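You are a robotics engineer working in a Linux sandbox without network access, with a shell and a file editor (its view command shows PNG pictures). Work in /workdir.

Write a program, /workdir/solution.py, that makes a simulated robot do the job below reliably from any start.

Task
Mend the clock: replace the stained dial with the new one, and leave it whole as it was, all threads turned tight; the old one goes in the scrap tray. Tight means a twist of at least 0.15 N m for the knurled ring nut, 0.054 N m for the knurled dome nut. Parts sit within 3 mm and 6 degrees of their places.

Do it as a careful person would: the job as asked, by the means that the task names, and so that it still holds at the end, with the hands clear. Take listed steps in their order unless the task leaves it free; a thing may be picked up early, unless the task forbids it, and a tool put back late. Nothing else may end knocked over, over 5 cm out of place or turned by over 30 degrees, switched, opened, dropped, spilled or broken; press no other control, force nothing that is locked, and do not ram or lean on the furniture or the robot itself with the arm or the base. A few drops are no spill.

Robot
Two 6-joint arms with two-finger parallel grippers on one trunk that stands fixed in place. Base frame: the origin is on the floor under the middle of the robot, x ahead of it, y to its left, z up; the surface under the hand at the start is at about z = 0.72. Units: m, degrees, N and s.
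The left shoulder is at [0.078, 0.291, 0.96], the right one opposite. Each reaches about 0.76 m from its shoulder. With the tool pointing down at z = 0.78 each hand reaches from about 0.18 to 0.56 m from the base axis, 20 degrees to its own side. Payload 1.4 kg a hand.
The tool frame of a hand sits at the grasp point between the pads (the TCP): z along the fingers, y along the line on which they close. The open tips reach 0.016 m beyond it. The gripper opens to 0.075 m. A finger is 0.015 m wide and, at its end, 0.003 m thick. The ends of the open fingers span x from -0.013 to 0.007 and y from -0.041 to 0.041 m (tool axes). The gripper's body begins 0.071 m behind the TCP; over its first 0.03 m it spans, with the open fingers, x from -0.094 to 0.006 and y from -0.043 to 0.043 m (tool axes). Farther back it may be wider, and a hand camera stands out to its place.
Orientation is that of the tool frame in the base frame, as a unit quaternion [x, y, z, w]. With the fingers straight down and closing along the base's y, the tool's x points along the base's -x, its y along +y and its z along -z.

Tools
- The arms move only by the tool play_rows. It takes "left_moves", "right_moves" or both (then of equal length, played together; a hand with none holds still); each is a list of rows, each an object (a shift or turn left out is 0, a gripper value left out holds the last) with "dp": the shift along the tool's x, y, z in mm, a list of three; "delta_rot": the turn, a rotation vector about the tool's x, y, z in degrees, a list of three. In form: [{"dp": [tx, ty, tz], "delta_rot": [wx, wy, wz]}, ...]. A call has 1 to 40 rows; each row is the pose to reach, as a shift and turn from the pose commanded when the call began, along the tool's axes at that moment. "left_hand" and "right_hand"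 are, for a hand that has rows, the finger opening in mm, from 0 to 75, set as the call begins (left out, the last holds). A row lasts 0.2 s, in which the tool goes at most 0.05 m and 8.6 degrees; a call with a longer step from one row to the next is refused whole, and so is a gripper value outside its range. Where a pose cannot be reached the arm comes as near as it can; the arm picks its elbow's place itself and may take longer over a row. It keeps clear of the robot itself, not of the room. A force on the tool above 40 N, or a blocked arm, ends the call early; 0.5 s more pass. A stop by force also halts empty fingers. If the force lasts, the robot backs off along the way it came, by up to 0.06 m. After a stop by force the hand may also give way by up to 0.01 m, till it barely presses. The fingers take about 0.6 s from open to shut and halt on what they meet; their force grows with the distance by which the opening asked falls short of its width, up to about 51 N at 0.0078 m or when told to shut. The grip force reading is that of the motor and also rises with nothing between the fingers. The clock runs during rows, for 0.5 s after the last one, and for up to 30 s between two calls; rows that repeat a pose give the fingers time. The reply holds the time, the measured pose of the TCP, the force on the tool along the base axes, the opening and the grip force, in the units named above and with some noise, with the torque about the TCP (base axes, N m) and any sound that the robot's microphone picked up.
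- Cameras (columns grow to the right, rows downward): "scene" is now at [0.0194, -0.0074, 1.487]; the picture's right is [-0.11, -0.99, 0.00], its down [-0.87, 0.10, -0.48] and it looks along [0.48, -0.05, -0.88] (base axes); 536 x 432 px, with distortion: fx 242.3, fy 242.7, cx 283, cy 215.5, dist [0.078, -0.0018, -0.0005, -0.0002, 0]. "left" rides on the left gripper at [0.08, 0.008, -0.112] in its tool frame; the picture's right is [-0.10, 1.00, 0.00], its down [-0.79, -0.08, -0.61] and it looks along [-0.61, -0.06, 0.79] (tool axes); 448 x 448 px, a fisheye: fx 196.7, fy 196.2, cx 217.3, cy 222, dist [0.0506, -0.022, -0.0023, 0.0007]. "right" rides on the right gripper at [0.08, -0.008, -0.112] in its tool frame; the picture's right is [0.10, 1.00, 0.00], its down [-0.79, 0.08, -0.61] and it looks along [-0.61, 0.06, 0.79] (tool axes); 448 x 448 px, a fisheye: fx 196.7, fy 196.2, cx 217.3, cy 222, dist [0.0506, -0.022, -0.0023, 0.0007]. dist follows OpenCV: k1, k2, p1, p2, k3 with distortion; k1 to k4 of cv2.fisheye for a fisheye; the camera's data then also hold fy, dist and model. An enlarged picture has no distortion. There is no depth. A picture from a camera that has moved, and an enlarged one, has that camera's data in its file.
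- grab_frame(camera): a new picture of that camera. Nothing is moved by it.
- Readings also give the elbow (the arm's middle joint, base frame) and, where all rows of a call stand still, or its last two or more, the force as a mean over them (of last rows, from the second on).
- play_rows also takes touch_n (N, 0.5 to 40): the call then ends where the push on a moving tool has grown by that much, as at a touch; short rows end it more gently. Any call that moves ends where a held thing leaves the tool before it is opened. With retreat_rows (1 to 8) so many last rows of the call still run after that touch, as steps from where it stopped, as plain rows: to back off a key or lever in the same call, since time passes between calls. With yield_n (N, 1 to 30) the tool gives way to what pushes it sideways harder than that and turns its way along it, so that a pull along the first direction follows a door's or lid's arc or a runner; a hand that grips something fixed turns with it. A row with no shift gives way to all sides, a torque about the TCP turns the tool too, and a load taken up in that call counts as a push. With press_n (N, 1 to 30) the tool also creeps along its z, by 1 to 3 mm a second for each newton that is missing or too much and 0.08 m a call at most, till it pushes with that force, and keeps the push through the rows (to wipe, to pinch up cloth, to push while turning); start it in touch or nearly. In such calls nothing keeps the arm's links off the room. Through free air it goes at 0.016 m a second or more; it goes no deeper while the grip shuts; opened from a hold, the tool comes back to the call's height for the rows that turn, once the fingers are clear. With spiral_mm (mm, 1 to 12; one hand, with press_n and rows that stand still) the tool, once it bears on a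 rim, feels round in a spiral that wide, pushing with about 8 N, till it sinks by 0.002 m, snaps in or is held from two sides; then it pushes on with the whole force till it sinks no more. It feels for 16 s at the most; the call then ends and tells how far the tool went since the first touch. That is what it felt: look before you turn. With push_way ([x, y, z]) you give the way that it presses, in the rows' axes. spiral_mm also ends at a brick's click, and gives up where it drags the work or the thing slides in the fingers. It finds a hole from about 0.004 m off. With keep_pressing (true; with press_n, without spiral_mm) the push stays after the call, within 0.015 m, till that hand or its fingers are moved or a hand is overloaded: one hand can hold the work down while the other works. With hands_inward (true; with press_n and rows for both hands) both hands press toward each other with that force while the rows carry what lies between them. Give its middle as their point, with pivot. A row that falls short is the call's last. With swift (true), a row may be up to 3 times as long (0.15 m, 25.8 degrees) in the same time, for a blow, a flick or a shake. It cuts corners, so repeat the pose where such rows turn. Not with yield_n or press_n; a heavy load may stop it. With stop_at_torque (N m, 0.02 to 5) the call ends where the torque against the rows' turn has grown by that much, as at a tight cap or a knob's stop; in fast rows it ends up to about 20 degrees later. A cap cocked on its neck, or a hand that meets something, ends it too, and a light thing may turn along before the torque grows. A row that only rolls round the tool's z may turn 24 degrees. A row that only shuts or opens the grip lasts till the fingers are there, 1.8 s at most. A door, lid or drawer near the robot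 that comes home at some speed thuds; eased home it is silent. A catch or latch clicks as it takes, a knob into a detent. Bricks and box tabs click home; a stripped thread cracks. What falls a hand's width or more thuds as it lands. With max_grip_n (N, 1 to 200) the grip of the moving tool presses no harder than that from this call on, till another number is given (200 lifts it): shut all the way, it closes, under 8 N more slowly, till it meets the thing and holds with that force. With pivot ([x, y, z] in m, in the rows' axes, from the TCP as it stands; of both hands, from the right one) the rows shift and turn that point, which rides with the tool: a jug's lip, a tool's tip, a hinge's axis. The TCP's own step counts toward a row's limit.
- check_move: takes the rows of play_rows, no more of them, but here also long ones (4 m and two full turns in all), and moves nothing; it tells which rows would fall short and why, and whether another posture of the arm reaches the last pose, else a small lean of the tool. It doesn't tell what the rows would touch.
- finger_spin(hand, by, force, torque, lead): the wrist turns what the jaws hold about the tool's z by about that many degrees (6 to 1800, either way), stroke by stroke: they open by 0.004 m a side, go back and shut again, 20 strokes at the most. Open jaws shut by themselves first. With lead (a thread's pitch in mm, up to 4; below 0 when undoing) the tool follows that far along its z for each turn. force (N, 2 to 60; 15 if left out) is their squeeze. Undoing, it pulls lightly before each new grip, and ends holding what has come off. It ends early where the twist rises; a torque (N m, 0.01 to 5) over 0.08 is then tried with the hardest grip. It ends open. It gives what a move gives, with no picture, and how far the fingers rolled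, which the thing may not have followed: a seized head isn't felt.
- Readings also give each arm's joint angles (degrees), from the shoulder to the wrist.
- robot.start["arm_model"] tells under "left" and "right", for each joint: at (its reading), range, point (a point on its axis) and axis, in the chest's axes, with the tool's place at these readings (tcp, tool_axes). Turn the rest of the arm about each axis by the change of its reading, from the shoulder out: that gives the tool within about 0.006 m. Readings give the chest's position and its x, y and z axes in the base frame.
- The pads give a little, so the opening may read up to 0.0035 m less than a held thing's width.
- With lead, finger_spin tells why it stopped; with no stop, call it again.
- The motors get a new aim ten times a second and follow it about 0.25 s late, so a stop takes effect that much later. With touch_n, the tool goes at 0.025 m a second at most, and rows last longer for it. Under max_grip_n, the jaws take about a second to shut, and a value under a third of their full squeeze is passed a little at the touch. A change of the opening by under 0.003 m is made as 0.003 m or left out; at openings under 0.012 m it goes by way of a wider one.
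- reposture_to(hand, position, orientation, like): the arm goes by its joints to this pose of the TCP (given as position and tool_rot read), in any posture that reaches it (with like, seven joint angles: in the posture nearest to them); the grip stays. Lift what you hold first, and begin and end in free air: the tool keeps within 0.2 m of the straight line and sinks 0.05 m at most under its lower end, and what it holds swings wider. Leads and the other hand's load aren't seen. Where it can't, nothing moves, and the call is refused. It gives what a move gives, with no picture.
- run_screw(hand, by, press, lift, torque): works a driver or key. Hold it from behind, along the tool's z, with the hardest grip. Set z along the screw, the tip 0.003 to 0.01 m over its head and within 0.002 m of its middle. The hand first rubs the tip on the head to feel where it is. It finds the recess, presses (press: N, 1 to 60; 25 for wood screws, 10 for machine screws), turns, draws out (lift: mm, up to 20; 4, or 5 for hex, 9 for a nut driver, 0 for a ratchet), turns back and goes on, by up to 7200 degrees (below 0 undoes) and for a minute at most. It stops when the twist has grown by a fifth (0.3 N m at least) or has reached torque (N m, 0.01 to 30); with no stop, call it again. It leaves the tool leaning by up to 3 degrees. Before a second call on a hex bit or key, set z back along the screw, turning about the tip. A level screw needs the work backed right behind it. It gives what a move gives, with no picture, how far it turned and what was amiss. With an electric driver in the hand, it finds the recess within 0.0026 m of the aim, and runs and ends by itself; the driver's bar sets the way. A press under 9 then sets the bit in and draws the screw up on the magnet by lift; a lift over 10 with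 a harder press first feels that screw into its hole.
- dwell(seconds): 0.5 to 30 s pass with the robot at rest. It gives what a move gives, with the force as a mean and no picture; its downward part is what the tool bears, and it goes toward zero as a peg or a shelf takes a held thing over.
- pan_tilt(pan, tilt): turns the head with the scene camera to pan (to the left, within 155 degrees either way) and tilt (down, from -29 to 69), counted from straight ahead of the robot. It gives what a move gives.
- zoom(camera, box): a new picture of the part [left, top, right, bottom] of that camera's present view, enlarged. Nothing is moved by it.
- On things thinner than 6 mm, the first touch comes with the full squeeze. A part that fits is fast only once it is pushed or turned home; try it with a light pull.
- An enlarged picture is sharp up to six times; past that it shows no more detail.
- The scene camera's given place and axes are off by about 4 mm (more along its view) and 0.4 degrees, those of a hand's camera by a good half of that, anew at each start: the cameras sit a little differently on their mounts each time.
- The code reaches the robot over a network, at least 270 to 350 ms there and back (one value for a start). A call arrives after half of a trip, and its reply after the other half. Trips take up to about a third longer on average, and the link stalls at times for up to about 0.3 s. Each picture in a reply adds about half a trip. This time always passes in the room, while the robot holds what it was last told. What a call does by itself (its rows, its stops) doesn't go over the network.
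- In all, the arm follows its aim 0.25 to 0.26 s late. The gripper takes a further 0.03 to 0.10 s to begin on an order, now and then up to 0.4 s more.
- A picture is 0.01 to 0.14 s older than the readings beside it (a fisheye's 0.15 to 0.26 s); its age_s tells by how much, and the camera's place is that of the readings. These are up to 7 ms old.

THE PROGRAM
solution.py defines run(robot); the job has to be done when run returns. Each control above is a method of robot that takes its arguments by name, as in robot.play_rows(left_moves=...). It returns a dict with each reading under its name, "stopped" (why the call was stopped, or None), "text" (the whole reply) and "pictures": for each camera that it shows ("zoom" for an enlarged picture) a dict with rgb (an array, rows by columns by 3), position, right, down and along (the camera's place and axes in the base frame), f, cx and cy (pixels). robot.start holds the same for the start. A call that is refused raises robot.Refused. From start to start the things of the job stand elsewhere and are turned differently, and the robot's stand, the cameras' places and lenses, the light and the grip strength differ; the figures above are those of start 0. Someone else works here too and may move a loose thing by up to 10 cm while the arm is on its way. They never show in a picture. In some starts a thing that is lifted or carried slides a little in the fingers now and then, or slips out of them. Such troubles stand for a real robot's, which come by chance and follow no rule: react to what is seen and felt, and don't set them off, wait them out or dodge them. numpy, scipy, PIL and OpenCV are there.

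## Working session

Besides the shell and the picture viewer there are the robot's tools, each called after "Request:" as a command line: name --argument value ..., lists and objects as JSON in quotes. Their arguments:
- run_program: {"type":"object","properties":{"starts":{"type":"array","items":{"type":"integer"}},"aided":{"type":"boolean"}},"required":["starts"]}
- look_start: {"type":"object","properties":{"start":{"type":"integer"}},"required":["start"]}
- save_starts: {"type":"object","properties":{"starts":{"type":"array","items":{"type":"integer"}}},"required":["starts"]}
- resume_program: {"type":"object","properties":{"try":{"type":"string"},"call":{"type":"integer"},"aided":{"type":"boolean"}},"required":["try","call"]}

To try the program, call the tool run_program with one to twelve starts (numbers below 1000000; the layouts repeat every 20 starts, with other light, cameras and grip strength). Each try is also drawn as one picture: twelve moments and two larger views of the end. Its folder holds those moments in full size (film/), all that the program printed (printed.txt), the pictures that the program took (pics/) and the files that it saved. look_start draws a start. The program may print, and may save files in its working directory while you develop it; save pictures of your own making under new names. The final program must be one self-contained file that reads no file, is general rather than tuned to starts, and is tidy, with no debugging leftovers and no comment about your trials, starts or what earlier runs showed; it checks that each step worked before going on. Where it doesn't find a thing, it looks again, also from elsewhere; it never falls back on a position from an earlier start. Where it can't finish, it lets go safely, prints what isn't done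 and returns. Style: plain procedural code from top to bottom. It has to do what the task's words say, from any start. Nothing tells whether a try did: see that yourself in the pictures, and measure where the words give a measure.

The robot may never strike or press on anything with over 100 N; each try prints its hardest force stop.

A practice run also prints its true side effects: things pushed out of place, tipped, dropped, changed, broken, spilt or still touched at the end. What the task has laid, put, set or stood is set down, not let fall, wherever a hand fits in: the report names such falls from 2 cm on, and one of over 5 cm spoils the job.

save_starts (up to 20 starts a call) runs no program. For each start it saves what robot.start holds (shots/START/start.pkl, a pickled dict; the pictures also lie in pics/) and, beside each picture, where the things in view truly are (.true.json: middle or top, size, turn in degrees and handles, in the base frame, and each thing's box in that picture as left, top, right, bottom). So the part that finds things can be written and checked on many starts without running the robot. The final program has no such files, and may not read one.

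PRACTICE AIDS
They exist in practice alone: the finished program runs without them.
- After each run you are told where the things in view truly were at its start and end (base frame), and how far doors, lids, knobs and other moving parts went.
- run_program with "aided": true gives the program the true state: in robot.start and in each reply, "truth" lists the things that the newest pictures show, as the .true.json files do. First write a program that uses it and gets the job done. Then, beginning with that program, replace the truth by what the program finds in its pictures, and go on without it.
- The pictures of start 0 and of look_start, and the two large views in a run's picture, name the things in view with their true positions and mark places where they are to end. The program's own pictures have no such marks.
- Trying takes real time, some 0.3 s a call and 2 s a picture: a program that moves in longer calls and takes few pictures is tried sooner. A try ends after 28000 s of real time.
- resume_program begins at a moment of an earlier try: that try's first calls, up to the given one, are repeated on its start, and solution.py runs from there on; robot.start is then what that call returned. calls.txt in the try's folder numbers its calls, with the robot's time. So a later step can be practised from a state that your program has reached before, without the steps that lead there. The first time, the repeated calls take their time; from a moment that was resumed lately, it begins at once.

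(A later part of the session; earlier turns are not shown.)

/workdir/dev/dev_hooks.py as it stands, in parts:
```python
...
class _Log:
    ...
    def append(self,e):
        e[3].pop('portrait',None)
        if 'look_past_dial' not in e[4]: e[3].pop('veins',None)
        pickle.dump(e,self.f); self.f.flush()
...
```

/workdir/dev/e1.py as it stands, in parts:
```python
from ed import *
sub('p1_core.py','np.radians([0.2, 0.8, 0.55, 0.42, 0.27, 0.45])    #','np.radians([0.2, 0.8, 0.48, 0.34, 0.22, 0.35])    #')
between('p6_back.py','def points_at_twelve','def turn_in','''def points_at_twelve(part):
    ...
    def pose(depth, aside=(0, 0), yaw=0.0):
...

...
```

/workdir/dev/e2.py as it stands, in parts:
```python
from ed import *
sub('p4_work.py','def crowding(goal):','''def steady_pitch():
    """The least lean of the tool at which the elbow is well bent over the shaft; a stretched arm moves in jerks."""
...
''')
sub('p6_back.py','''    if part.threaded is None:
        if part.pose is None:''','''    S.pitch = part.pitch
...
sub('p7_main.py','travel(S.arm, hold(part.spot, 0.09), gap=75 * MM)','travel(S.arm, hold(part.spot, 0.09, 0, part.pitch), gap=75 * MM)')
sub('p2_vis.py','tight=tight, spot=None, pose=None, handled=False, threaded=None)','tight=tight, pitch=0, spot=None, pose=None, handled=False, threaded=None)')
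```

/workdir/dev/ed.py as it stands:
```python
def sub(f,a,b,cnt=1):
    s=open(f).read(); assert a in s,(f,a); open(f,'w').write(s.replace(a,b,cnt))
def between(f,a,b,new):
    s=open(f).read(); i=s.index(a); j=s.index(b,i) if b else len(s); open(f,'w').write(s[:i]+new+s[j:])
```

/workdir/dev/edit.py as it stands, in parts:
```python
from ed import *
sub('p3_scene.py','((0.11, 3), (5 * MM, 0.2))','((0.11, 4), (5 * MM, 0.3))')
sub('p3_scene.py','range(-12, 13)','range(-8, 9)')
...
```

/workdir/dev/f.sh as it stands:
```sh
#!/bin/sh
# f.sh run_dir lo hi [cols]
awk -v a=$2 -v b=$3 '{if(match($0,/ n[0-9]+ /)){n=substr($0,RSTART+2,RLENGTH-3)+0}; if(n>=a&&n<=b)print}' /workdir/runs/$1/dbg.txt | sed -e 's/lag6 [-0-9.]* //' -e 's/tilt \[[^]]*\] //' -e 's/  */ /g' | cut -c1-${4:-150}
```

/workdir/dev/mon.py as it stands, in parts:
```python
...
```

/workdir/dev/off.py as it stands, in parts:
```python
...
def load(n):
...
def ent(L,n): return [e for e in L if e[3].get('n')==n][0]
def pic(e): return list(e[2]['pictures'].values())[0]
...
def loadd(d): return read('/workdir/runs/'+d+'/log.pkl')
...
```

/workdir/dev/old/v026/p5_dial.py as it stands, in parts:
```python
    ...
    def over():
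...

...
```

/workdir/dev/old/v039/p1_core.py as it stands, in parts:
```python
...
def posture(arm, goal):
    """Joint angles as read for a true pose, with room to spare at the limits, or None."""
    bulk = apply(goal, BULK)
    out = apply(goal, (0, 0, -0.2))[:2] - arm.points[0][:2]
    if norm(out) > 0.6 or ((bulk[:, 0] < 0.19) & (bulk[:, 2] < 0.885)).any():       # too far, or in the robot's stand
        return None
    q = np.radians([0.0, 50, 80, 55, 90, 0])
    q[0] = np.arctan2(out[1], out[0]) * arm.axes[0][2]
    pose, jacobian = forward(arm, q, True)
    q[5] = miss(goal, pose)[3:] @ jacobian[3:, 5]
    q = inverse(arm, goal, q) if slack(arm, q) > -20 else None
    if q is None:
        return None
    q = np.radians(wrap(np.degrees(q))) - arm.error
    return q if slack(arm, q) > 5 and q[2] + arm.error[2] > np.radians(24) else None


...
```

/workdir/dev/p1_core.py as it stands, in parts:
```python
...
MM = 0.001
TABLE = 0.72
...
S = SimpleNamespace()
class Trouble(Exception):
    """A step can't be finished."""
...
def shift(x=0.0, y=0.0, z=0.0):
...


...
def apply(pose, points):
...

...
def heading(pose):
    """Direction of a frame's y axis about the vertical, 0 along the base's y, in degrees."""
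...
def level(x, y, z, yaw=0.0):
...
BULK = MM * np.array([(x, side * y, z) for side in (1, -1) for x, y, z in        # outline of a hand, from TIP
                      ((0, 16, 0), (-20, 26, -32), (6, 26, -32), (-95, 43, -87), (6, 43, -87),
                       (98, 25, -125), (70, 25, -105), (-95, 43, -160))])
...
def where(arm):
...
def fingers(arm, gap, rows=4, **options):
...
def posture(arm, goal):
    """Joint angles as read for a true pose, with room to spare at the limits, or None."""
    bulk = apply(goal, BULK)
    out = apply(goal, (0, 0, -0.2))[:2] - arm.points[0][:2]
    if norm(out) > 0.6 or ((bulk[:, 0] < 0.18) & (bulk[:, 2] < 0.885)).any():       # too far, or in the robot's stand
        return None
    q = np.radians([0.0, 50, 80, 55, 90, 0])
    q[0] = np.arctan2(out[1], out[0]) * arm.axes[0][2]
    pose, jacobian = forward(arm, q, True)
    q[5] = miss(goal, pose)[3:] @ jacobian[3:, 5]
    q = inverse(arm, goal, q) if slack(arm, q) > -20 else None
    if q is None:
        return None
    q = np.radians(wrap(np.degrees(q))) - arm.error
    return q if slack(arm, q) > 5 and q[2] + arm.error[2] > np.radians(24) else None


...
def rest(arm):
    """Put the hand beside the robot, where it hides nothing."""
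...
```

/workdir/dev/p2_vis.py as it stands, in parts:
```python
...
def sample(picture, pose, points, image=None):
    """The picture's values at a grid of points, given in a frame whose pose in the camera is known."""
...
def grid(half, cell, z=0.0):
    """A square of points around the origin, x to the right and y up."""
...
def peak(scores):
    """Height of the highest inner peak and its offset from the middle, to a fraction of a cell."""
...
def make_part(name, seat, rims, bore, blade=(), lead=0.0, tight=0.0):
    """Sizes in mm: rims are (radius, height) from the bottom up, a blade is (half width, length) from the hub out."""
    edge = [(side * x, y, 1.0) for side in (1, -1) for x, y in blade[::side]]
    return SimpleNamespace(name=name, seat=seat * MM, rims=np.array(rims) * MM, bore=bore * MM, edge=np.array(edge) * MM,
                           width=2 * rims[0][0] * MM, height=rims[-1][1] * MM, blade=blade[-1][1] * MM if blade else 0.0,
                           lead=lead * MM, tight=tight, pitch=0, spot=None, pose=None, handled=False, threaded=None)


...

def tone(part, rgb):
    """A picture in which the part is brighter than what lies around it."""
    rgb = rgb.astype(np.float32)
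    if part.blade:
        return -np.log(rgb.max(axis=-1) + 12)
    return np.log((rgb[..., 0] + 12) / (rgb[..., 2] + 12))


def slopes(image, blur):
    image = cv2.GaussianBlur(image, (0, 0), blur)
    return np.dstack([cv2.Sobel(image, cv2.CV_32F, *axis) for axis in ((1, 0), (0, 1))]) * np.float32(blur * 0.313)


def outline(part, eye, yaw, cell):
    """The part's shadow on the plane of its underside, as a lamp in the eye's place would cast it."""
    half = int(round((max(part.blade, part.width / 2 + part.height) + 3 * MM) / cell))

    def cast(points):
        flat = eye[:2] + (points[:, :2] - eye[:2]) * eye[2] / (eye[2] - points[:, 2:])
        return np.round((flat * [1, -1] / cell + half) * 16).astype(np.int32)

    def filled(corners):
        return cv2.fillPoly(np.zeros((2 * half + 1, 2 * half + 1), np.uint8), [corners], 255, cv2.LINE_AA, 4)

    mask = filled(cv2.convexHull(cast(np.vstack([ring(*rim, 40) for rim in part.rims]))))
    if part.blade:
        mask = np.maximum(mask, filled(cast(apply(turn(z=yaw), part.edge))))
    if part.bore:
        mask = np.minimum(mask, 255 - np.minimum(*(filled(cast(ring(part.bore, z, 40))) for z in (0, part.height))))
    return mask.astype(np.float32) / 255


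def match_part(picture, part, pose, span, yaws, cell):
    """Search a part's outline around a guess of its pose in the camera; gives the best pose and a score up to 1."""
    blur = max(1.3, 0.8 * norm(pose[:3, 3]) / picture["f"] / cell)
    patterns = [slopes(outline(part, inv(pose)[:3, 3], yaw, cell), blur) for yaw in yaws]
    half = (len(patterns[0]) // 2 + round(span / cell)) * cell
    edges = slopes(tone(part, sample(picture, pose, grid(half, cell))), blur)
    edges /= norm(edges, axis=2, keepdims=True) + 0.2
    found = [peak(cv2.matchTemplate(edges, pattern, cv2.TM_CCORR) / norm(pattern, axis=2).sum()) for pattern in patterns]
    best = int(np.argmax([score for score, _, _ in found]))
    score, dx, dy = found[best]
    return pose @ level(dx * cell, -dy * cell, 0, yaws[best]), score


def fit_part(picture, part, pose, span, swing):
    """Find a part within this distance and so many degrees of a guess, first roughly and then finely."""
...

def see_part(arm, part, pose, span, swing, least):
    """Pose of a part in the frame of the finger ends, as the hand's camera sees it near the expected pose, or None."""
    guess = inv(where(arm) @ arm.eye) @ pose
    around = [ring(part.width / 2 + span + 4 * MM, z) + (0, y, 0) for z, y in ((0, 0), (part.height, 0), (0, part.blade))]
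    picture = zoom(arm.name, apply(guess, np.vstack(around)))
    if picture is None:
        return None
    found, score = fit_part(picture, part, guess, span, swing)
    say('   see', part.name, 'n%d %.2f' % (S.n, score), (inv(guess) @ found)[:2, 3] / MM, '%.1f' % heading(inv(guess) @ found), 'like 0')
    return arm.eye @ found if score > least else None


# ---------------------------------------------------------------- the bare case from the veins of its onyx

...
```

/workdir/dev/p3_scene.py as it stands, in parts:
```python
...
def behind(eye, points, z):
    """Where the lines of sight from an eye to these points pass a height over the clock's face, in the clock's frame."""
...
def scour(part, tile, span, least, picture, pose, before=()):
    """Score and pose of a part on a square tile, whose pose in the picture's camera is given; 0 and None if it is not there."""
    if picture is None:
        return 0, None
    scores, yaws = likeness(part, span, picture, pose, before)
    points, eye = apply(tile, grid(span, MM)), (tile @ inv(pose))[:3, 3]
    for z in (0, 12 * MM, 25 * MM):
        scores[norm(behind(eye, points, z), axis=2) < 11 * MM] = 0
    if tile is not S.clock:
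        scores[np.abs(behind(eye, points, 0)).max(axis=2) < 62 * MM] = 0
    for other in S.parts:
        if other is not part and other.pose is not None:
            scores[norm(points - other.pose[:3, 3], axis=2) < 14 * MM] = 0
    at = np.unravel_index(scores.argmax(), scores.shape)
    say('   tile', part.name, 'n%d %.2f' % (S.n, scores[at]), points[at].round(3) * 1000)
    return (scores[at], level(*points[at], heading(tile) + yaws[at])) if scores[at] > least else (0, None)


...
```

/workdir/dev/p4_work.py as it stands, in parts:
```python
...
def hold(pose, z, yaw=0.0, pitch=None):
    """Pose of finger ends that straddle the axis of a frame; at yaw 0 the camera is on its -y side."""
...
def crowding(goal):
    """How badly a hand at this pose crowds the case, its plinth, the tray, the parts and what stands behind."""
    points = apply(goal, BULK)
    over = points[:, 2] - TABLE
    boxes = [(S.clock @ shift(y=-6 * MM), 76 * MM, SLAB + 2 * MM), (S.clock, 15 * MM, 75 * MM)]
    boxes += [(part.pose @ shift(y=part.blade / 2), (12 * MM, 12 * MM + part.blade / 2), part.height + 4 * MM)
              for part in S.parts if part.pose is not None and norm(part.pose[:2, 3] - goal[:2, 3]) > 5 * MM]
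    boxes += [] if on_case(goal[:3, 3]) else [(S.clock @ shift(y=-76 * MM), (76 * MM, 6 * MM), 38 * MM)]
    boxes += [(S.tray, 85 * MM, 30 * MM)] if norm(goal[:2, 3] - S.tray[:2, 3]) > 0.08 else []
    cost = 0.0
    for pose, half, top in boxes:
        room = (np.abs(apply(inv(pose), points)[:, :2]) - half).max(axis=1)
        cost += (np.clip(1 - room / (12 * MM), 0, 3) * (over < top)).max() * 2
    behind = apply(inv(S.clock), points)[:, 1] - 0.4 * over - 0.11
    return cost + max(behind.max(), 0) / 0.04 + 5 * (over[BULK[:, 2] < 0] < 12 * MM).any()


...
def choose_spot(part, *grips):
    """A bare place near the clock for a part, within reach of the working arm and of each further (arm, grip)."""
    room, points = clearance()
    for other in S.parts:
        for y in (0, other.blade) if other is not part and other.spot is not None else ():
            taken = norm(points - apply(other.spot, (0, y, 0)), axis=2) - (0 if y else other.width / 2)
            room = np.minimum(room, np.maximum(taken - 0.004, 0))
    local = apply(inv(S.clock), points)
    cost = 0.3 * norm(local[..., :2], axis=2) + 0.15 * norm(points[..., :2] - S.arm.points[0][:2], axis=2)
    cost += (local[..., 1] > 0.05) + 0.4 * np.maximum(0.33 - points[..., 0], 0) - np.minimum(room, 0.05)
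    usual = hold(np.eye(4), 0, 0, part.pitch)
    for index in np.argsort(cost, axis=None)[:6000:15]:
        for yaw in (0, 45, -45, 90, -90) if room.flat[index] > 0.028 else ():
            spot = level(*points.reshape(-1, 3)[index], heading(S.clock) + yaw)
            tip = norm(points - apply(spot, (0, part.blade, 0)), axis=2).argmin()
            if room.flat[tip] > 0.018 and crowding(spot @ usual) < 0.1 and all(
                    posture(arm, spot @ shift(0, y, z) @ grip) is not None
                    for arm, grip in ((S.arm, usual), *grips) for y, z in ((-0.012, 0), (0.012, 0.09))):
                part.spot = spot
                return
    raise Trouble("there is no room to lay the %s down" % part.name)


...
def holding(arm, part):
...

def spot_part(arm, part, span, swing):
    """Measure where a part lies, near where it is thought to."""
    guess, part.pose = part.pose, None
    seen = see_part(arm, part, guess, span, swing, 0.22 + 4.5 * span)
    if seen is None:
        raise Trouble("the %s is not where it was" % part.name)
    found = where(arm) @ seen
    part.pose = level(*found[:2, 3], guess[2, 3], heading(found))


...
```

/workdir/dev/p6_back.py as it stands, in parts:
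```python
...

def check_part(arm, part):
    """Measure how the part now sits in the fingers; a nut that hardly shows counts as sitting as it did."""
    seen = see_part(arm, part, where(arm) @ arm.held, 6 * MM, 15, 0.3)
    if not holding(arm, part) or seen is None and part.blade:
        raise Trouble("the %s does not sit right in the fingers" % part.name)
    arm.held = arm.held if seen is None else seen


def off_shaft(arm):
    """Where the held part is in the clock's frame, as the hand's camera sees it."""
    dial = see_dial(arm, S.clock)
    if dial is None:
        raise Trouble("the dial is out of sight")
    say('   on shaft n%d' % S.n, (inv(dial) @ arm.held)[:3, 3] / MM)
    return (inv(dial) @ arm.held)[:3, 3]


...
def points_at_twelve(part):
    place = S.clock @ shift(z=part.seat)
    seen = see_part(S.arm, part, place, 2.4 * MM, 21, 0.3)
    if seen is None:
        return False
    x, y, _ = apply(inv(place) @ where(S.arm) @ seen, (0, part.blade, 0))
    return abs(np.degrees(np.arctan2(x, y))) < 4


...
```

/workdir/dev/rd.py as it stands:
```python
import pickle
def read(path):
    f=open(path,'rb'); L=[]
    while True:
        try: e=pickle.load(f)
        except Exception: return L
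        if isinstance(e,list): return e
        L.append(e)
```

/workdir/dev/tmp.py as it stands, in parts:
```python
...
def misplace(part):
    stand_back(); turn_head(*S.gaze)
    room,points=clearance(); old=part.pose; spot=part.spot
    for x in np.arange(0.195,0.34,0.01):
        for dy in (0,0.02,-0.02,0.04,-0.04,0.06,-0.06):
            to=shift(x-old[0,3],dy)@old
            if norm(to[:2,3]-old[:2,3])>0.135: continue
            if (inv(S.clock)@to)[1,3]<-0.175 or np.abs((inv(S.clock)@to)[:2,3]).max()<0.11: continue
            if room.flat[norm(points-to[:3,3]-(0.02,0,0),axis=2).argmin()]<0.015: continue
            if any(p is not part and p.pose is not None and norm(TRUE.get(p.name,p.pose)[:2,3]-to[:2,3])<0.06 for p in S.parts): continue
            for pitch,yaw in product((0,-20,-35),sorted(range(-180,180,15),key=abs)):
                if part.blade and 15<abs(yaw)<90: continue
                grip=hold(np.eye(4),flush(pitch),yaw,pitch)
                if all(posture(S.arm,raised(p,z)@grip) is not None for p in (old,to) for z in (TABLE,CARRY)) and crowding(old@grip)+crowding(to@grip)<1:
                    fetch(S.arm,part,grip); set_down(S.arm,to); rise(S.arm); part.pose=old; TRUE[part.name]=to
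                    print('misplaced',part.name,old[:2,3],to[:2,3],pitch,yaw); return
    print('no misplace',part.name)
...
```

View /workdir/pics/a.png

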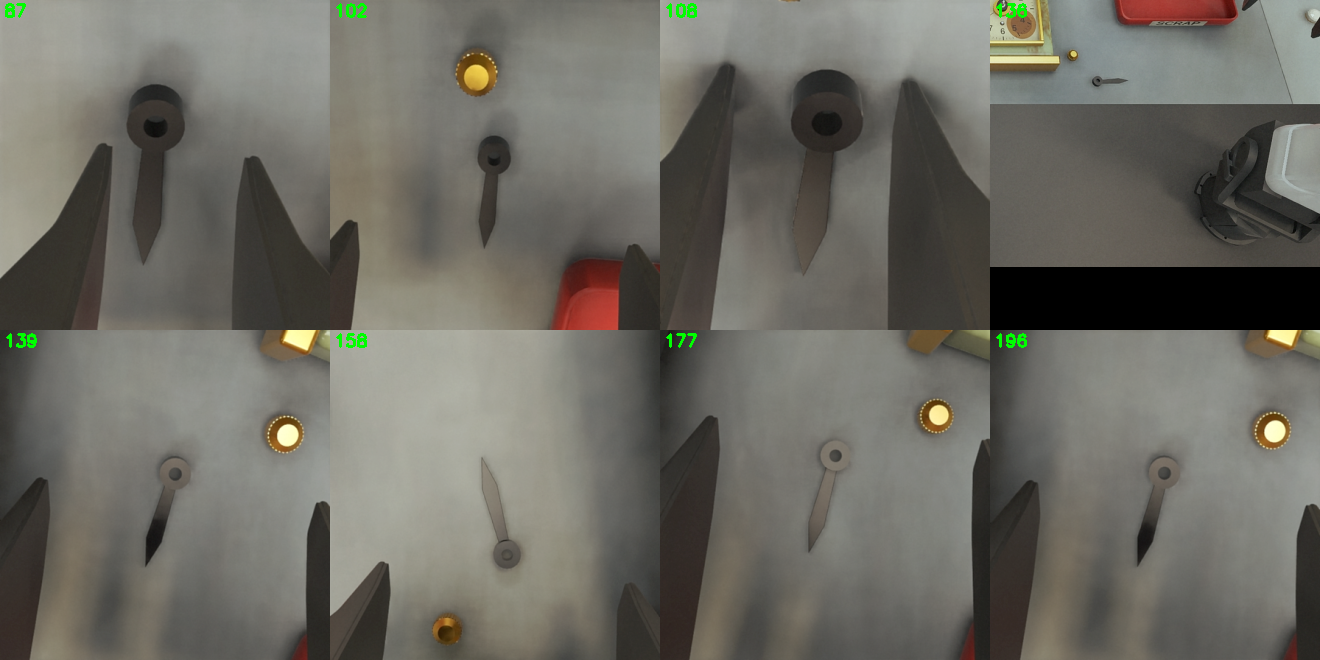

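```bash
cd /workdir/dev; python3 - <<'E'
from ed import *
sub('p1_core.py','(bulk[:, 0] < 0.18)','(bulk[:, 0] < 0.19)')
E
cat > t15.py <<'E'
from off import *
D=[]
for f in sorted(glob.glob('/workdir/runs/0[34][0-9]_start*/log.pkl')):
    d=f.split('/')[3]
    if d<'035': continue
    L=loadd(d)
    for a,e in zip(L,L[1:]):
        if 'spot_part' in e[4] and e[0]=='zoom':
            vars(S).update(e[3]); arm=S.arms[e[1]['camera']]
            if 'park' in e[4]:
                c=[p for p in S.parts if p.name==S.what]; part=c[0]; pose=part.spot; sp=(15,21)
            else:
                c=[p for p,q in zip(a[3]['parts'],S.parts) if p.pose is not None and q.pose is None]
                if not c: continue
                part=c[0]; pose=part.pose; sp=(40,15) if 'travel' in a[4] else (9,6) if 'press' in a[4] else (15,9)
            if part.blade: D.append((d,S.n,part,pic(e),inv(where(arm)@arm.eye)@pose,sp))
    print(d,len(D),end='; ',flush=True)
pickle.dump(D,open('/tmp/hands.pkl','wb'))
E
python3 t15.py
cat > t16.py <<'E'
from off import *
import off,sys
D=pickle.load(open('/tmp/hands.pkl','rb'))
def unsigned(f):
    z=f.view(np.complex64); return (z*z/(np.abs(z)+np.float32(1e-6))).view(np.float32)
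def mp(picture, part, pose, span, yaws, cell, soft):
    blur = max(1.3, 0.8 * norm(pose[:3, 3]) / picture["f"] / cell)
    patterns = [unsigned(slopes(outline(part, inv(pose)[:3, 3], yaw, cell), blur)) for yaw in yaws]
    half = (len(patterns[0]) // 2 + round(span / cell)) * cell
    edges = unsigned(slopes(tone(part, sample(picture, pose, grid(half, cell))), blur))
    edges /= norm(edges, axis=2, keepdims=True) + soft
    found = [peak(cv2.matchTemplate(edges, pattern, cv2.TM_CCORR) / norm(pattern, axis=2).sum()) for pattern in patterns]
    best = int(np.argmax([score for score, _, _ in found]))
    score, dx, dy = found[best]
    return pose @ level(dx * cell, -dy * cell, 0, yaws[best]), score
R=[]
for d,n,part,p,guess,(span,sw) in D:
    a,sa=fit_part(p,part,guess,span*MM,sw)
    b,s1=mp(p,part,guess,span*MM,np.arange(-sw,sw+1,3),0.6*MM,0.03); b,sb=mp(p,part,b,2*MM,np.arange(-3,3.1,.5),0.2*MM,0.03)
    dist=norm((inv(a)@b)[:2,3])/MM; R.append((sa,sb,dist))
    if sa<0.45 or sb<0.55 or dist>0.5: print(d,n,part.name[:3],span,'%.2f | %.2f %.2f dist %.1f'%(sa,s1,sb,dist),(inv(guess)@b)[:2,3]/MM,flush=True)
R=np.array(R); print(len(R),np.percentile(R,[10,50,90],axis=0))
E
python3 t16.py
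```

```text
035_start13 0; 035_start17 0; 035_start20 0; 035_start23 0; 035_start30 0; 035_start34 0; 035_start35 0; 035_start8 0; 036_start17 1; 036_start21 14; 036_start24 23; 036_start26 36; 036_start27 45; 036_start28 57; 036_start29 69; 036_start31 80; 036_start32 92; 036_start33 101; 036_start34 115; 036_start36 125; 037_start50 151; 039_start103 173; 039_start104 183; 039_start106 192; 039_start111 203; 039_start112 216; 039_start113 224; 039_start114 233; 039_start115 243; 039_start116 255; 039_start118 264; 039_start119 277; 039_start123 285; 040_start103 291; 040_start104 295; 040_start106 314; 040_start119 319; 041_start104 330; 041_start105 337; 041_start116 350; 041_start119 362; 036_start28 397 hou 15 0.06 | 0.15 0.12 dist 8.7 [ 6.61 13.79]
036_start34 436 hou 9 0.41 | 0.67 0.71 dist 0.6 [ 1.61 -0.06]
036_start34 446 hou 9 0.43 | 0.65 0.71 dist 0.2 [-0.24 -0.59]
037_start50 952 min 15 0.42 | 0.73 0.67 dist 0.9 [-2.48 -0.53]
039_start103 479 hou 9 0.40 | 0.65 0.68 dist 0.2 [-0.06 -1.48]
039_start114 435 hou 9 0.33 | 0.57 0.57 dist 0.8 [1.86 0.65]
039_start114 440 hou 9 0.44 | 0.70 0.74 dist 0.0 [-0.74  0.69]
039_start118 453 hou 9 0.39 | 0.61 0.62 dist 0.7 [1.19 0.39]
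039_start123 455 hou 9 0.40 | 0.65 0.66 dist 0.0 [ 0.62 -1.37]
040_start103 206 min 40 0.39 | 0.74 0.73 dist 0.7 [-1.16 -3.7 ]
040_start104 104 min 9 0.36 | 0.70 0.67 dist 0.1 [-0.08  0.4 ]
040_start106 118 min 9 0.44 | 0.64 0.59 dist 0.2 [-0.33  0.48]
040_start106 123 min 9 0.43 | 0.66 0.60 dist 0.2 [-0.03 -0.25]
040_start106 135 min 40 0.06 | 0.43 0.27 dist 21.8 [38.25 24.03]
040_start106 153 min 40 0.44 | 0.81 0.74 dist 0.5 [ 1.67 -3.08]
040_start106 160 min 9 0.42 | 0.63 0.72 dist 0.8 [0.98 0.56]
040_start106 165 min 9 0.39 | 0.62 0.70 dist 1.0 [0.42 0.62]
040_start106 170 min 9 0.41 | 0.65 0.73 dist 0.7 [0.38 1.24]
040_start106 175 min 9 0.39 | 0.62 0.69 dist 0.7 [0.53 0.43]
040_start106 186 min 15 0.42 | 0.76 0.73 dist 0.4 [ 2.07 -2.82]
040_start119 102 min 9 0.43 | 0.72 0.70 dist 0.1 [-0.2   1.58]
040_start119 106 min 9 0.32 | 0.62 0.62 dist 0.1 [-0.07 -0.83]
041_start104 108 min 9 0.36 | 0.67 0.65 dist 0.0 [0.05 0.37]
041_start104 120 min 40 0.06 | 0.37 0.16 dist 0.4 [ 8.88 26.5 ]
041_start104 139 min 40 0.40 | 0.73 0.74 dist 0.5 [1.09 2.73]
041_start104 158 min 40 0.26 | 0.69 0.72 dist 0.1 [0.76 2.36]
041_start104 177 min 40 0.15 | 0.62 0.68 dist 3.9 [2.11 2.89]
041_start104 196 min 40 0.30 | 0.72 0.75 dist 3.9 [1.08 2.84]
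041_start104 215 min 40 0.26 | 0.68 0.72 dist 0.1 [0.84 2.28]
041_start104 234 min 40 0.15 | 0.62 0.69 dist 4.0 [1.93 3.05]
041_start105 155 min 9 0.44 | 0.77 0.69 dist 0.1 [0.07 0.14]
041_start105 159 min 9 0.31 | 0.60 0.69 dist 0.2 [ 0.02 -0.54]
041_start105 172 min 40 0.07 | 0.42 0.20 dist 7.8 [12.35 17.94]
041_start105 275 min 40 0.14 | 0.59 0.69 dist 29.4 [0.46 2.66]
041_start116 141 min 40 0.05 | 0.34 0.12 dist 76.3 [-38.83 -21.18]
041_start116 171 min 9 0.44 | 0.66 0.71 dist 0.3 [-0.37 -0.14]
041_start119 134 min 9 0.40 | 0.74 0.66 dist 0.0 [0.22 1.41]
041_start119 138 min 9 0.31 | 0.63 0.62 dist 0.1 [-0.31  0.55]
041_start119 150 min 40 0.08 | 0.30 0.22 dist 21.6 [-19.61  41.37]
041_start119 169 min 40 0.15 | 0.60 0.69 dist 4.1 [-0.77  0.63]
041_start119 188 min 40 0.15 | 0.60 0.69 dist 4.0 [ 0.33 -0.3 ]
041_start119 207 min 40 0.15 | 0.60 0.71 dist 4.0 [-0.14  0.03]
041_start119 226 min 40 0.15 | 0.61 0.66 dist 4.1 [ 0.51 -0.27]
041_start119 245 min 40 0.14 | 0.61 0.62 dist 3.9 [0.53 0.04]
041_start119 264 min 40 0.15 | 0.61 0.70 dist 4.0 [-0.7   0.03]
362 [[0.42 0.71 0.01]
 [0.6  0.82 0.04]
 [0.65 0.87 0.25]]
```

```bash
cd /workdir/dev; cat > t17.py <<'E'
from off import *
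D=[]
for f in sorted(glob.glob('/workdir/runs/0[34][0-9]_start*/log.pkl')):
    d=f.split('/')[3]
    if d<'036': continue
    L=loadd(d)
    for a,e in zip(L,L[1:]):
        if 'see_part' in e[4] and e[0]=='zoom':
            vars(S).update(e[3]); arm=S.arms[e[1]['camera']]; part=[p for p in S.parts if p.name==S.what][0]
            if 'check_part' in e[4]: pose=where(arm)@arm.held; sp=(6,15); k='held'
            elif 'points_at_twelve' in e[4]: pose=S.clock@shift(z=part.seat); sp=(2.4,21); k='twelve'
            elif part.blade: continue
            elif 'park' in e[4]: pose=part.spot; sp=(15,21); k='table'
            else:
                c=[p for p,q in zip(a[3]['parts'],S.parts) if p.pose is not None and q.pose is None]
                if not c: continue
                k='table'; part=c[0]; pose=part.pose; sp=(40,15) if 'travel' in a[4] else (9,6) if 'press' in a[4] else (15,9)
            D.append((d,S.n,part,pic(e),inv(where(arm)@arm.eye)@pose,sp,k))
pickle.dump(D,open('/tmp/rest.pkl','wb'))
E
python3 t17.py
python3 - <<'E'
s=open('t16.py').read()
s=s[:s.index('R=[]')].replace('hands.pkl','rest.pkl')+'''R={}
for d,n,part,p,guess,(span,sw),k in D:
    a,sa=fit_part(p,part,guess,span*MM,sw)
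    b,s1=mp(p,part,guess,span*MM,np.arange(-sw,sw+1,3) if part.blade else [0],0.6*MM,0.03); b,sb=mp(p,part,b,2*MM,np.arange(-3,3.1,.5) if part.blade else [0],0.2*MM,0.03)
    dist=norm((inv(a)@b)[:2,3])/MM; R.setdefault((k,part.name),[]).append((sa,sb,dist))
    if sa<0.3 or sb<0.45 or dist>0.7: print(d,n,k,part.name[:3],span,'%.2f | %.2f %.2f dist %.1f'%(sa,s1,sb,dist),(inv(guess)@a)[:2,3]/MM,(inv(guess)@b)[:2,3]/MM,flush=True)
for k,r in R.items(): print(k,len(r),*np.percentile(r,[0,10,50,90,100],axis=0).T)
'''
open('t18.py','w').write(s)
E
python3 t18.py
```

```text
036_start21 489 twelve min 2.4 0.49 | 0.74 0.73 dist 1.0 [-0.34 -1.17] [ 0.32 -0.41]
036_start21 514 held dom 6 0.00 | 0.65 0.67 dist 1.8 [-0.97  1.95] [-0.27  0.34]
036_start24 409 twelve min 2.4 0.43 | 0.76 0.74 dist 2.0 [ 1.17 -2.27] [-0.15 -0.78]
036_start26 445 twelve min 2.4 0.46 | 0.75 0.72 dist 1.2 [-1.47 -1.25] [-0.52 -0.55]
036_start27 492 twelve min 2.4 0.49 | 0.75 0.73 dist 1.0 [-0.9  -1.55] [-0.28 -0.78]
036_start28 506 twelve min 2.4 0.48 | 0.72 0.72 dist 1.1 [-0.61 -1.35] [ 0.28 -0.76]
036_start29 497 twelve min 2.4 0.50 | 0.72 0.78 dist 0.8 [-1.24 -1.31] [-0.6  -0.79]
036_start31 478 twelve min 2.4 0.49 | 0.74 0.73 dist 1.1 [-0.85 -1.45] [ 0.   -0.73]
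036_start32 517 twelve min 2.4 0.47 | 0.76 0.72 dist 1.5 [-0.62 -1.85] [ 0.32 -0.73]
036_start33 565 twelve min 2.4 0.49 | 0.78 0.76 dist 1.6 [-1.34 -2.13] [-0.47 -0.8 ]
036_start33 570 table dom 15 0.00 | 0.34 0.20 dist 0.4 [4.69 4.5 ] [4.31 4.51]
036_start34 536 twelve min 2.4 0.48 | 0.73 0.74 dist 1.2 [-1.14 -0.71] [-0.26  0.15]
036_start36 518 twelve min 2.4 0.51 | 0.76 0.74 dist 1.2 [-1.12 -0.68] [-0.25  0.1 ]
037_start50 433 table rin 9 0.36 | 0.80 0.56 dist 1.0 [-2.21  1.67] [-1.18  1.46]
037_start50 482 held rin 6 0.43 | 0.76 0.61 dist 0.9 [-0.61  2.95] [0.31 2.76]
037_start50 995 twelve min 2.4 0.51 | 0.72 0.78 dist 1.5 [ 0.76 -1.79] [-0.22 -0.6 ]
039_start103 673 twelve min 2.4 0.47 | 0.72 0.75 dist 1.5 [ 1.02 -0.7 ] [-0.17  0.14]
039_start103 916 twelve min 2.4 0.47 | 0.75 0.73 dist 1.3 [ 0.95 -0.82] [-0.04  0.09]
039_start104 442 twelve min 2.4 0.45 | 0.74 0.71 dist 1.2 [-0.88 -1.03] [ 0.05 -0.28]
039_start106 478 twelve min 2.4 0.44 | 0.73 0.70 dist 1.2 [-0.77 -1.31] [ 0.21 -0.62]
039_start111 512 twelve min 2.4 0.49 | 0.73 0.78 dist 1.1 [-1.24 -1.24] [-0.4  -0.49]
039_start111 528 held dom 6 0.00 | 0.67 0.64 dist 1.9 [-1.1   2.12] [-0.5   0.37]
039_start112 605 twelve min 2.4 0.47 | 0.75 0.72 dist 1.4 [-0.78 -1.26] [ 0.17 -0.26]
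039_start112 619 held dom 6 0.00 | 0.68 0.65 dist 1.5 [-0.99  1.9 ] [-0.37  0.49]
039_start113 558 twelve min 2.4 0.49 | 0.70 0.74 dist 0.8 [-0.49 -1.08] [ 0.13 -0.64]
039_start114 510 twelve min 2.4 0.44 | 0.71 0.76 dist 0.9 [-1.01 -1.23] [-0.56 -0.42]
039_start115 518 twelve min 2.4 0.46 | 0.75 0.71 dist 1.2 [-0.68 -1.08] [ 0.28 -0.34]
039_start116 488 twelve min 2.4 0.39 | 0.00 0.37 dist 0.2 [0.17 0.59] [0.   0.66]
039_start118 528 twelve min 2.4 0.46 | 0.74 0.73 dist 1.3 [-0.68 -1.57] [ 0.26 -0.67]
039_start118 533 table dom 15 0.00 | 0.23 0.15 dist 8.1 [0. 0.] [3.74 7.2 ]
039_start119 458 twelve min 2.4 0.48 | 0.77 0.76 dist 1.1 [-1.27 -1.44] [-0.39 -0.73]
039_start119 474 held dom 6 0.31 | 0.65 0.61 dist 2.2 [-1.09  1.95] [-0.64 -0.2 ]
039_start123 547 twelve min 2.4 0.48 | 0.73 0.75 dist 1.4 [ 0.6  -1.61] [-0.37 -0.58]
040_start103 263 twelve min 2.4 0.51 | 0.75 0.78 dist 1.6 [ 1.03 -1.47] [-0.14 -0.41]
040_start103 266 table dom 40 0.03 | 0.00 0.02 dist 34.3 [13.29 31.27] [ 1.81 -1.  ]
040_start104 127 twelve min 2.4 0.48 | 0.75 0.73 dist 1.2 [-0.94 -0.99] [-0.04 -0.27]
040_start106 239 twelve min 2.4 0.47 | 0.73 0.72 dist 1.1 [-0.97 -0.82] [-0.06 -0.2 ]
040_start119 136 twelve min 2.4 0.49 | 0.75 0.74 dist 0.9 [-0.92 -0.81] [-0.27 -0.25]
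040_start119 151 held dom 6 0.00 | 0.60 0.65 dist 1.8 [-1.23  2.06] [-0.68  0.32]
041_start104 95 table dom 15 0.00 | 0.17 0.08 dist 22.2 [-12.    12.84] [10.18 11.53]
041_start116 215 twelve min 2.4 0.48 | 0.74 0.74 dist 0.9 [-0.92 -0.78] [-0.28 -0.18]
041_start116 218 table dom 40 0.00 | 0.00 0.00 dist 2.0 [ 0. -0.] [-1.23  1.52]
('table', 'dome nut') 198 [0.   0.58 0.64 0.67 0.76] [0.   0.75 0.83 0.89 0.91] [ 0.    0.02  0.06  0.12 34.25]
('table', 'ring nut') 114 [0.34 0.64 0.68 0.7  0.72] [0.5  0.86 0.88 0.89 0.9 ] [0.   0.01 0.03 0.05 1.05]
('held', 'ring nut') 24 [0.42 0.48 0.54 0.59 0.6 ] [0.61 0.72 0.75 0.78 0.79] [0.01 0.03 0.07 0.21 0.94]
('held', 'hour hand') 26 [0.5  0.58 0.67 0.69 0.7 ] [0.67 0.73 0.8  0.82 0.84] [0.05 0.07 0.12 0.19 0.28]
('twelve', 'hour hand') 24 [0.5  0.53 0.59 0.61 0.62] [0.66 0.68 0.7  0.72 0.74] [0.06 0.09 0.12 0.25 0.35]
('held', 'minute hand') 32 [0.38 0.42 0.66 0.69 0.72] [0.53 0.6  0.81 0.84 0.85] [0.01 0.02 0.05 0.16 0.23]
('twelve', 'minute hand') 30 [0.39 0.44 0.48 0.5  0.51] [0.37 0.71 0.74 0.78 0.78] [0.18 0.86 1.17 1.54 2.  ]
('held', 'dome nut') 38 [0.   0.21 0.46 0.57 0.59] [0.56 0.62 0.72 0.75 0.8 ] [0.03 0.08 0.35 1.6  2.19]
```

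```bash
cd /workdir/dev; cat > e3.py <<'E'
from ed import *
between('p2_vis.py','def tone(','def outline(','''def tone(part, rgb):
    """A picture in which the part differs from what lies around it."""
    rgb = rgb.astype(np.float32) + 12
    return np.log(rgb.max(axis=-1) if part.blade else rgb[..., 0] / rgb[..., 2])


def slopes(image, blur):
    """Edges as vectors with doubled angles: the same whichever side is darker, since glare can turn black to grey."""
    image = cv2.GaussianBlur(image, (0, 0), blur)
    x, y = (cv2.Sobel(image, cv2.CV_32F, *axis) * np.float32(blur * 0.313) for axis in ((1, 0), (0, 1)))
    return np.dstack([x * x - y * y, 2 * x * y]) / (np.hypot(x, y)[..., None] + np.float32(1e-6))


''')
sub('p2_vis.py','keepdims=True) + 0.2','keepdims=True) + 0.03')
sub('p2_vis.py','def see_part(arm, part, pose, span, swing, least):','def see_part(arm, part, pose, span, swing):')
sub('p2_vis.py','if score > least else None\n\n\n# ---------------------------------------------------------------- the bare','if score > 0.42 else None\n\n\n# ---------------------------------------------------------------- the bare')
sub('p2_vis.py',", 'like 0')",")")
sub('p4_work.py','span, swing, 0.22 + 4.5 * span)','span, swing)')
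between('p6_back.py','def check_part','def off_shaft','''def check_part(arm, part):
    """Measure how the part now sits in the fingers."""
    seen = see_part(arm, part, where(arm) @ arm.held, 6 * MM, 15)
    if seen is None or not holding(arm, part):
        raise Trouble("the %s does not sit right in the fingers" % part.name)
    arm.held = seen


''')
sub('p6_back.py','place, 2.4 * MM, 21, 0.3)','place, 6 * MM, 21)')
E
python3 e3.py; python3 t10.py; cd ..; dev/f.sh 039_start116 485 489; python3 dev/mon.py runs/039_start116 2 400 487 488
```

```text
start50 hou true 1.0: [0.71 -0.4,-0.4 yaw 1.0 tip 1.7] [0.71 -0.4,-0.4 yaw 1.0 tip 1.7] | min true 0.0: [0.78 -0.2,-0.6 yaw 1.0 tip 1.3] [0.78 -0.2,-0.6 yaw 1.0 tip 1.3]
start103 hou true -1.0: [0.70 -0.3,0.3 yaw -0.5 tip -0.0] [0.70 -0.3,0.3 yaw -0.5 tip -0.0] | min true -1.0: [0.75 -0.2,0.1 yaw -0.5 tip -0.3] [0.75 -0.2,0.1 yaw -0.5 tip -0.3] | min true 0.0: [0.73 -0.0,0.1 yaw 0.5 tip 0.5] [0.73 -0.0,0.1 yaw 0.5 tip 0.5]
start104 hou true 2.0: [0.71 0.3,-0.2 yaw 2.5 tip 2.0] [0.71 0.3,-0.2 yaw 2.5 tip 2.0] | min true 1.0: [0.71 0.0,-0.3 yaw 0.5 tip 0.4] [0.71 0.0,-0.3 yaw 0.5 tip 0.4]
start106 hou true 2.0: [0.69 0.4,-1.1 yaw 1.0 tip 0.3] [0.69 0.4,-1.1 yaw 1.0 tip 0.3] | min true 1.0: [0.70 0.2,-0.6 yaw 0.0 tip -0.3] [0.70 0.2,-0.6 yaw 0.0 tip -0.3]
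start111 hou true 0.0: [0.68 -0.5,-0.5 yaw -0.0 tip 0.9] [0.68 -0.5,-0.5 yaw -0.0 tip 0.9] | min true 2.0: [0.78 -0.4,-0.5 yaw 1.5 tip 2.0] [0.78 -0.4,-0.5 yaw 1.5 tip 2.0]
start112 hou true 1.0: [0.66 0.2,-0.3 yaw 1.0 tip 0.7] [0.66 0.2,-0.3 yaw 1.0 tip 0.7] | min true 0.0: [0.72 0.2,-0.3 yaw 0.5 tip 0.3] [0.72 0.2,-0.3 yaw 0.5 tip 0.3]
start113 hou true -1.0: [0.70 0.3,-0.7 yaw -0.5 tip -1.1] [0.70 0.3,-0.7 yaw -0.5 tip -1.1] | min true 1.0: [0.74 0.1,-0.6 yaw 1.0 tip 0.8] [0.74 0.1,-0.6 yaw 1.0 tip 0.8]
start114 hou true 1.0: [0.69 -0.4,-0.3 yaw 1.5 tip 2.3] [0.69 -0.4,-0.3 yaw 1.5 tip 2.3] | min true 1.0: [0.76 -0.6,-0.4 yaw 1.0 tip 1.7] [0.76 -0.6,-0.4 yaw 1.0 tip 1.7]
start115 hou true 1.0: [0.66 0.2,-0.3 yaw 0.5 tip 0.2] [0.66 0.2,-0.3 yaw 0.5 tip 0.2] | min true 1.0: [0.71 0.3,-0.3 yaw 0.0 tip -0.4] [0.71 0.3,-0.3 yaw 0.0 tip -0.4]
start116 hou true 0.0: [0.71 -0.6,-0.5 yaw 0.5 tip 1.6] [0.71 -0.6,-0.5 yaw 0.5 tip 1.6] | min true 0.0: [0.70 0.6,-3.4 yaw 0.5 tip -0.2] [0.37 0.0,0.7 yaw -18.0 tip -17.7]
start118 hou true 1.0: [0.71 0.2,-0.6 yaw 1.5 tip 1.1] [0.71 0.2,-0.6 yaw 1.5 tip 1.1] | min true 1.0: [0.73 0.3,-0.7 yaw 1.0 tip 0.7] [0.73 0.3,-0.7 yaw 1.0 tip 0.7]
start119 hou true 1.0: [0.72 -0.3,-0.8 yaw 1.5 tip 2.0] [0.72 -0.3,-0.8 yaw 1.5 tip 2.0] | min true 0.0: [0.76 -0.4,-0.7 yaw 0.5 tip 1.0] [0.76 -0.4,-0.7 yaw 0.5 tip 1.0]
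start123 hou true -2.0: [0.74 -0.3,-0.5 yaw -2.0 tip -1.4] [0.74 -0.3,-0.5 yaw -2.0 tip -1.4] | min true -1.0: [0.75 -0.4,-0.6 yaw -1.5 tip -1.0] [0.75 -0.4,-0.6 yaw -1.5 tip -1.0]
 look n487 [ 0.59 -0.42 0.75] [-0. -0.19 -0.07]
pushed n487 t1080 [ 1.4 -1.1 38.7] gap 21.6 F [-1.2, -1.5, -1.3] T 0.02 [0.388, -0.091] yaw -90.0 tilt 0 z 0.77
 see minute hand n488 0.49 [-0.3 -4.56] -1.0 like 0
== checkpoint 11 call 488
## put the dome nut back
grip dome nut 0.00 right 0 0 True
grip dome nut 0.00 right 0 0 True
```

View /workdir/pics/a.png

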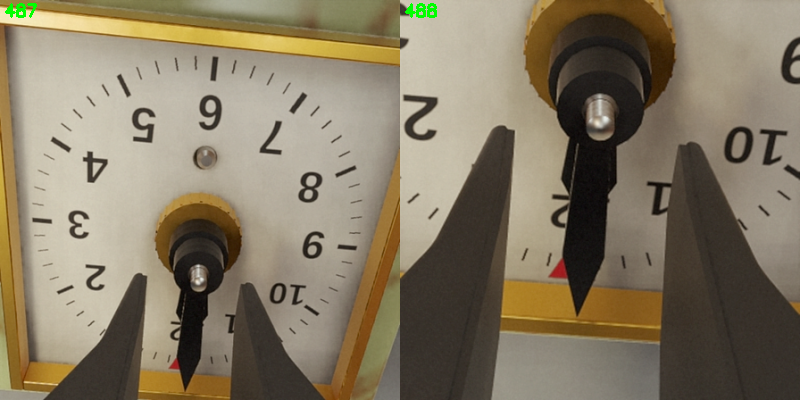

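```bash
cd /workdir/dev; python3 - <<'E'
from off import *
L=loadd('039_start116')
for n in range(484,491):
    e=ent(L,n); t=[t for t in e[2].get('truth',[]) if ('new dial' in t['name'] or 'minute' in t['name']) and 'centre' in t]
    print(n,e[0],e[2].get('time_s'),[(t['centre']) for t in t],[(np.array(p['position'])*1000,p['along'],p.get('age_s'),p['f'],p['cx'],p['cy']) for p in e[2].get('pictures',{}).values()],e[1].get('box'))
L=loadd('041_start116'); last=None
for e in L:
    t=[t['centre'] for t in e[2].get('truth',[]) if 'tray' in t['name'] and 'centre' in t]
    if t and t!=last: print(e[3].get('n'),e[4],t); last=t
E
```

```text
484 play_rows 1076.3 [[0.369, -0.092, 0.757], [0.388, -0.091, 0.774]] [] None
485 play_rows 1078.1 [[0.369, -0.092, 0.757], [0.388, -0.091, 0.774]] [] None
486 play_rows 1079.8 [[0.369, -0.092, 0.757], [0.388, -0.091, 0.774]] [] None
487 zoom None [[0.369, -0.092, 0.757], [0.388, -0.091, 0.774]] [(array([291.1, -97.1, 924.5]), array([ 0.59,  0.04, -0.8 ]), 0.181, 711.3, 212.6, 411.5)] [164, 125, 276, 226]
488 zoom None [[0.369, -0.092, 0.757], [0.388, -0.091, 0.774]] [(array([290.9, -96.9, 924.8]), array([ 0.59,  0.04, -0.8 ]), 0.189, 1247.5, 212.6, 326.2)] [191, 172, 247, 241]
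489 play_rows 1082.5 [[0.369, -0.092, 0.757], [0.388, -0.091, 0.774]] [] None
490 play_rows 1085.9 [[0.369, -0.092, 0.757], [0.388, -0.091, 0.774]] [] None
0 [] [[0.44, -0.35, 0.734]]
286 ['extra', 'persist', 'put_back', 'shift_part', 'park', 'set_down', 'land', 'press', 'play'] [[0.442, -0.351, 0.734]]
287 ['extra', 'persist', 'put_back', 'shift_part', 'park', 'set_down', 'release', 'fingers', 'play'] [[0.443, -0.35, 0.734]]
```

```bash
cd /workdir/dev; cat > e4.py <<'E'
from ed import *
sub('p1_core.py','(bulk[:, 0] < 0.19)','(bulk[:, 0] < 0.18)')
sub('p4_work.py','crowds the case, its plinth, the tray, the parts and what stands behind.','crowds the case, the tray, the parts, what stands behind and the robot\'s stand.')
sub('p4_work.py','''    return cost + max(behind.max(), 0) / 0.04 + 5 * (over[BULK[:, 2] < 0] < 12 * MM).any()''',
'''    cost += behind.max(initial=0) / 0.04 + (0.2 - points[over < 0.17, 0]).max(initial=0) / (4 * MM)
    return cost + 5 * (over[BULK[:, 2] < 0] < 12 * MM).any()''')
between('p4_work.py','    usual = hold(np.eye(4)','    raise Trouble("there is no room','''    grips += ((S.arm, hold(np.eye(4), 0, 0, part.pitch)),)
    for index in np.argsort(cost, axis=None)[:9000:15]:
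        for yaw in (0, 45, -45, 90, -90) if room.flat[index] > 0.028 else ():
            spot = level(*points.reshape(-1, 3)[index], heading(S.clock) + yaw)
            tip = norm(points - apply(spot, (0, part.blade, 0)), axis=2).argmin()
            if room.flat[tip] > 0.018 and all(
                    crowding(spot @ grip) < 0.1 and posture(arm, spot @ shift(0, y, z) @ grip) is not None
                    for arm, grip in grips for y, z in ((-0.012, 0), (0.012, 0.09))):
                part.spot = spot
                return
''')
sub('p2_vis.py','pitch=0, spot=None, pose=None, handled=False, threaded=None)','pitch=0,\n                           spot=None, pose=None, missed=[], handled=False, threaded=None)')
sub('p4_work.py','''    if seen is None:
        raise Trouble("the %s is not where it was" % part.name)
''','''    part.missed = part.missed + [guess[:3, 3]] if seen is None else []
    if seen is None:
        raise Trouble("the %s is not where it was" % part.name)
''')
sub('p3_scene.py','''    at = np.unravel_index(scores.argmax(), scores.shape)
''','''    scores *= sum(norm(points - place, axis=2) < 14 * MM for place in part.missed) < 2
    at = np.unravel_index(scores.argmax(), scores.shape)
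''')
sub('x_near.py','crowding(to@grip)<1','crowding(to@grip)<2.5')
sub('x_near.py','product((0,-20,-35),','product((-35,-20,0),')
sub('x_near.py','room.flat[norm(points-to[:3,3]-(0.02,0,0),axis=2).argmin()]<0.015','room.flat[norm(points-(max(x,0.24),to[1,3],TABLE),axis=2).argmin()]<0.01')
E
python3 e4.py; python3 t12.py | cut -d' ' -f1,2 --complement | sed 's/.*new//' ; cat full.py x_near.py > tmp.py; ./mk.sh tmp.py
```

```text
 [ 0.02 -0.13] [ 0.08 -0.13] [-0.05 -0.14] [ 0.13 -0.05] x [0.38 0.33 0.42 0.36] [0, -45, 0, 0]
 [ 0.13 -0.09] [ 0.13 -0.03] [ 0.07 -0.13] [ 0.18 -0.07] x [0.34 0.4  0.3  0.36] [0, 0, 45, 0]
 [ 0.13 -0.08] [ 0.13 -0.02] [ 0.03 -0.13] [ 0.19 -0.07] x [0.33 0.39 0.28 0.34] [0, 0, 90, 0]
 [-0.04 -0.13] [-0.1  -0.13] [ 0.02 -0.13] [-0.13 -0.03] x [0.34 0.34 0.34 0.44] [0, 0, 0, 0]
 [0.12 0.01] [ 0.13 -0.05] [-0.13  0.01] [-0.12 -0.05] x [0.33 0.27 0.33 0.27] [0, -90, 0, 90]
 [0.12 0.  ] [ 0.13 -0.06] [0.11 0.05] [-0.12 -0.05] x [0.33 0.27 0.38 0.27] [0, -90, 0, 90]
 [ 0.13 -0.05] [0.12 0.01] [-0.13  0.02] [ 0.12 -0.1 ] x [0.33 0.39 0.4  0.27] [0, 0, 0, 90]
 [ 0.13 -0.08] [ 0.12 -0.02] [ 0.19 -0.08] [ 0.09 -0.12] x [0.34 0.4  0.33 0.29] [0, 0, 0, 45]
 [ 0.13 -0.09] [ 0.13 -0.03] [ 0.19 -0.07] [ 0.08 -0.13] x [0.33 0.39 0.35 0.29] [0, 0, 0, 45]
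 [ 0.13 -0.09] [ 0.13 -0.03] [ 0.19 -0.07] [ 0.05 -0.13] x [0.33 0.39 0.35 0.29] [0, 0, 0, 45]
 [ 0.02 -0.13] [ 0.08 -0.13] [-0.04 -0.14] [ 0.13 -0.05] x [0.37 0.33 0.42 0.36] [0, -45, 0, 0]
 [ 0.13 -0.09] [ 0.13 -0.03] [ 0.06 -0.13] [ 0.18 -0.07] x [0.34 0.4  0.3  0.37] [0, 0, 0, 0]
 [ 0.13 -0.1 ] [ 0.13 -0.03] [ 0.05 -0.13] [ 0.18 -0.06] x [0.33 0.4  0.29 0.37] [0, 0, 45, 0]
 [ 0.13 -0.09] [ 0.13 -0.03] [ 0.05 -0.13] [ 0.18 -0.06] x [0.34 0.4  0.3  0.37] [0, 0, 45, 0]
 [ 0.03 -0.13] [ 0.09 -0.13] [-0.04 -0.13] [ 0.13 -0.02] x [0.34 0.34 0.34 0.45] [0, -45, 0, 0]
 [ 0.13 -0.08] [ 0.13 -0.02] [ 0.19 -0.09] [ 0.1  -0.13] x [0.34 0.4  0.33 0.29] [0, 0, 0, 45]
 [ 0.13 -0.04] [0.12 0.01] [-0.13 -0.03] [ 0.13 -0.11] x [0.33 0.39 0.34 0.27] [0, 0, 0, 90]
 [-0.04 -0.13] [-0.1  -0.12] [ 0.02 -0.13] [-0.14 -0.04] x [0.33 0.34 0.33 0.42] [0, 0, 0, 0]
 [ 0.04 -0.13] [ 0.1  -0.12] [-0.02 -0.13] [ 0.13 -0.03] x [0.33 0.35 0.33 0.43] [0, 0, 0, 0]
 [0.13 0.02] [ 0.13 -0.04] [-0.12 -0.01] [-0.11 -0.05] x [0.33 0.27 0.3  0.26] [0, -90, -45, 90]
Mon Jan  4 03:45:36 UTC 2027
```

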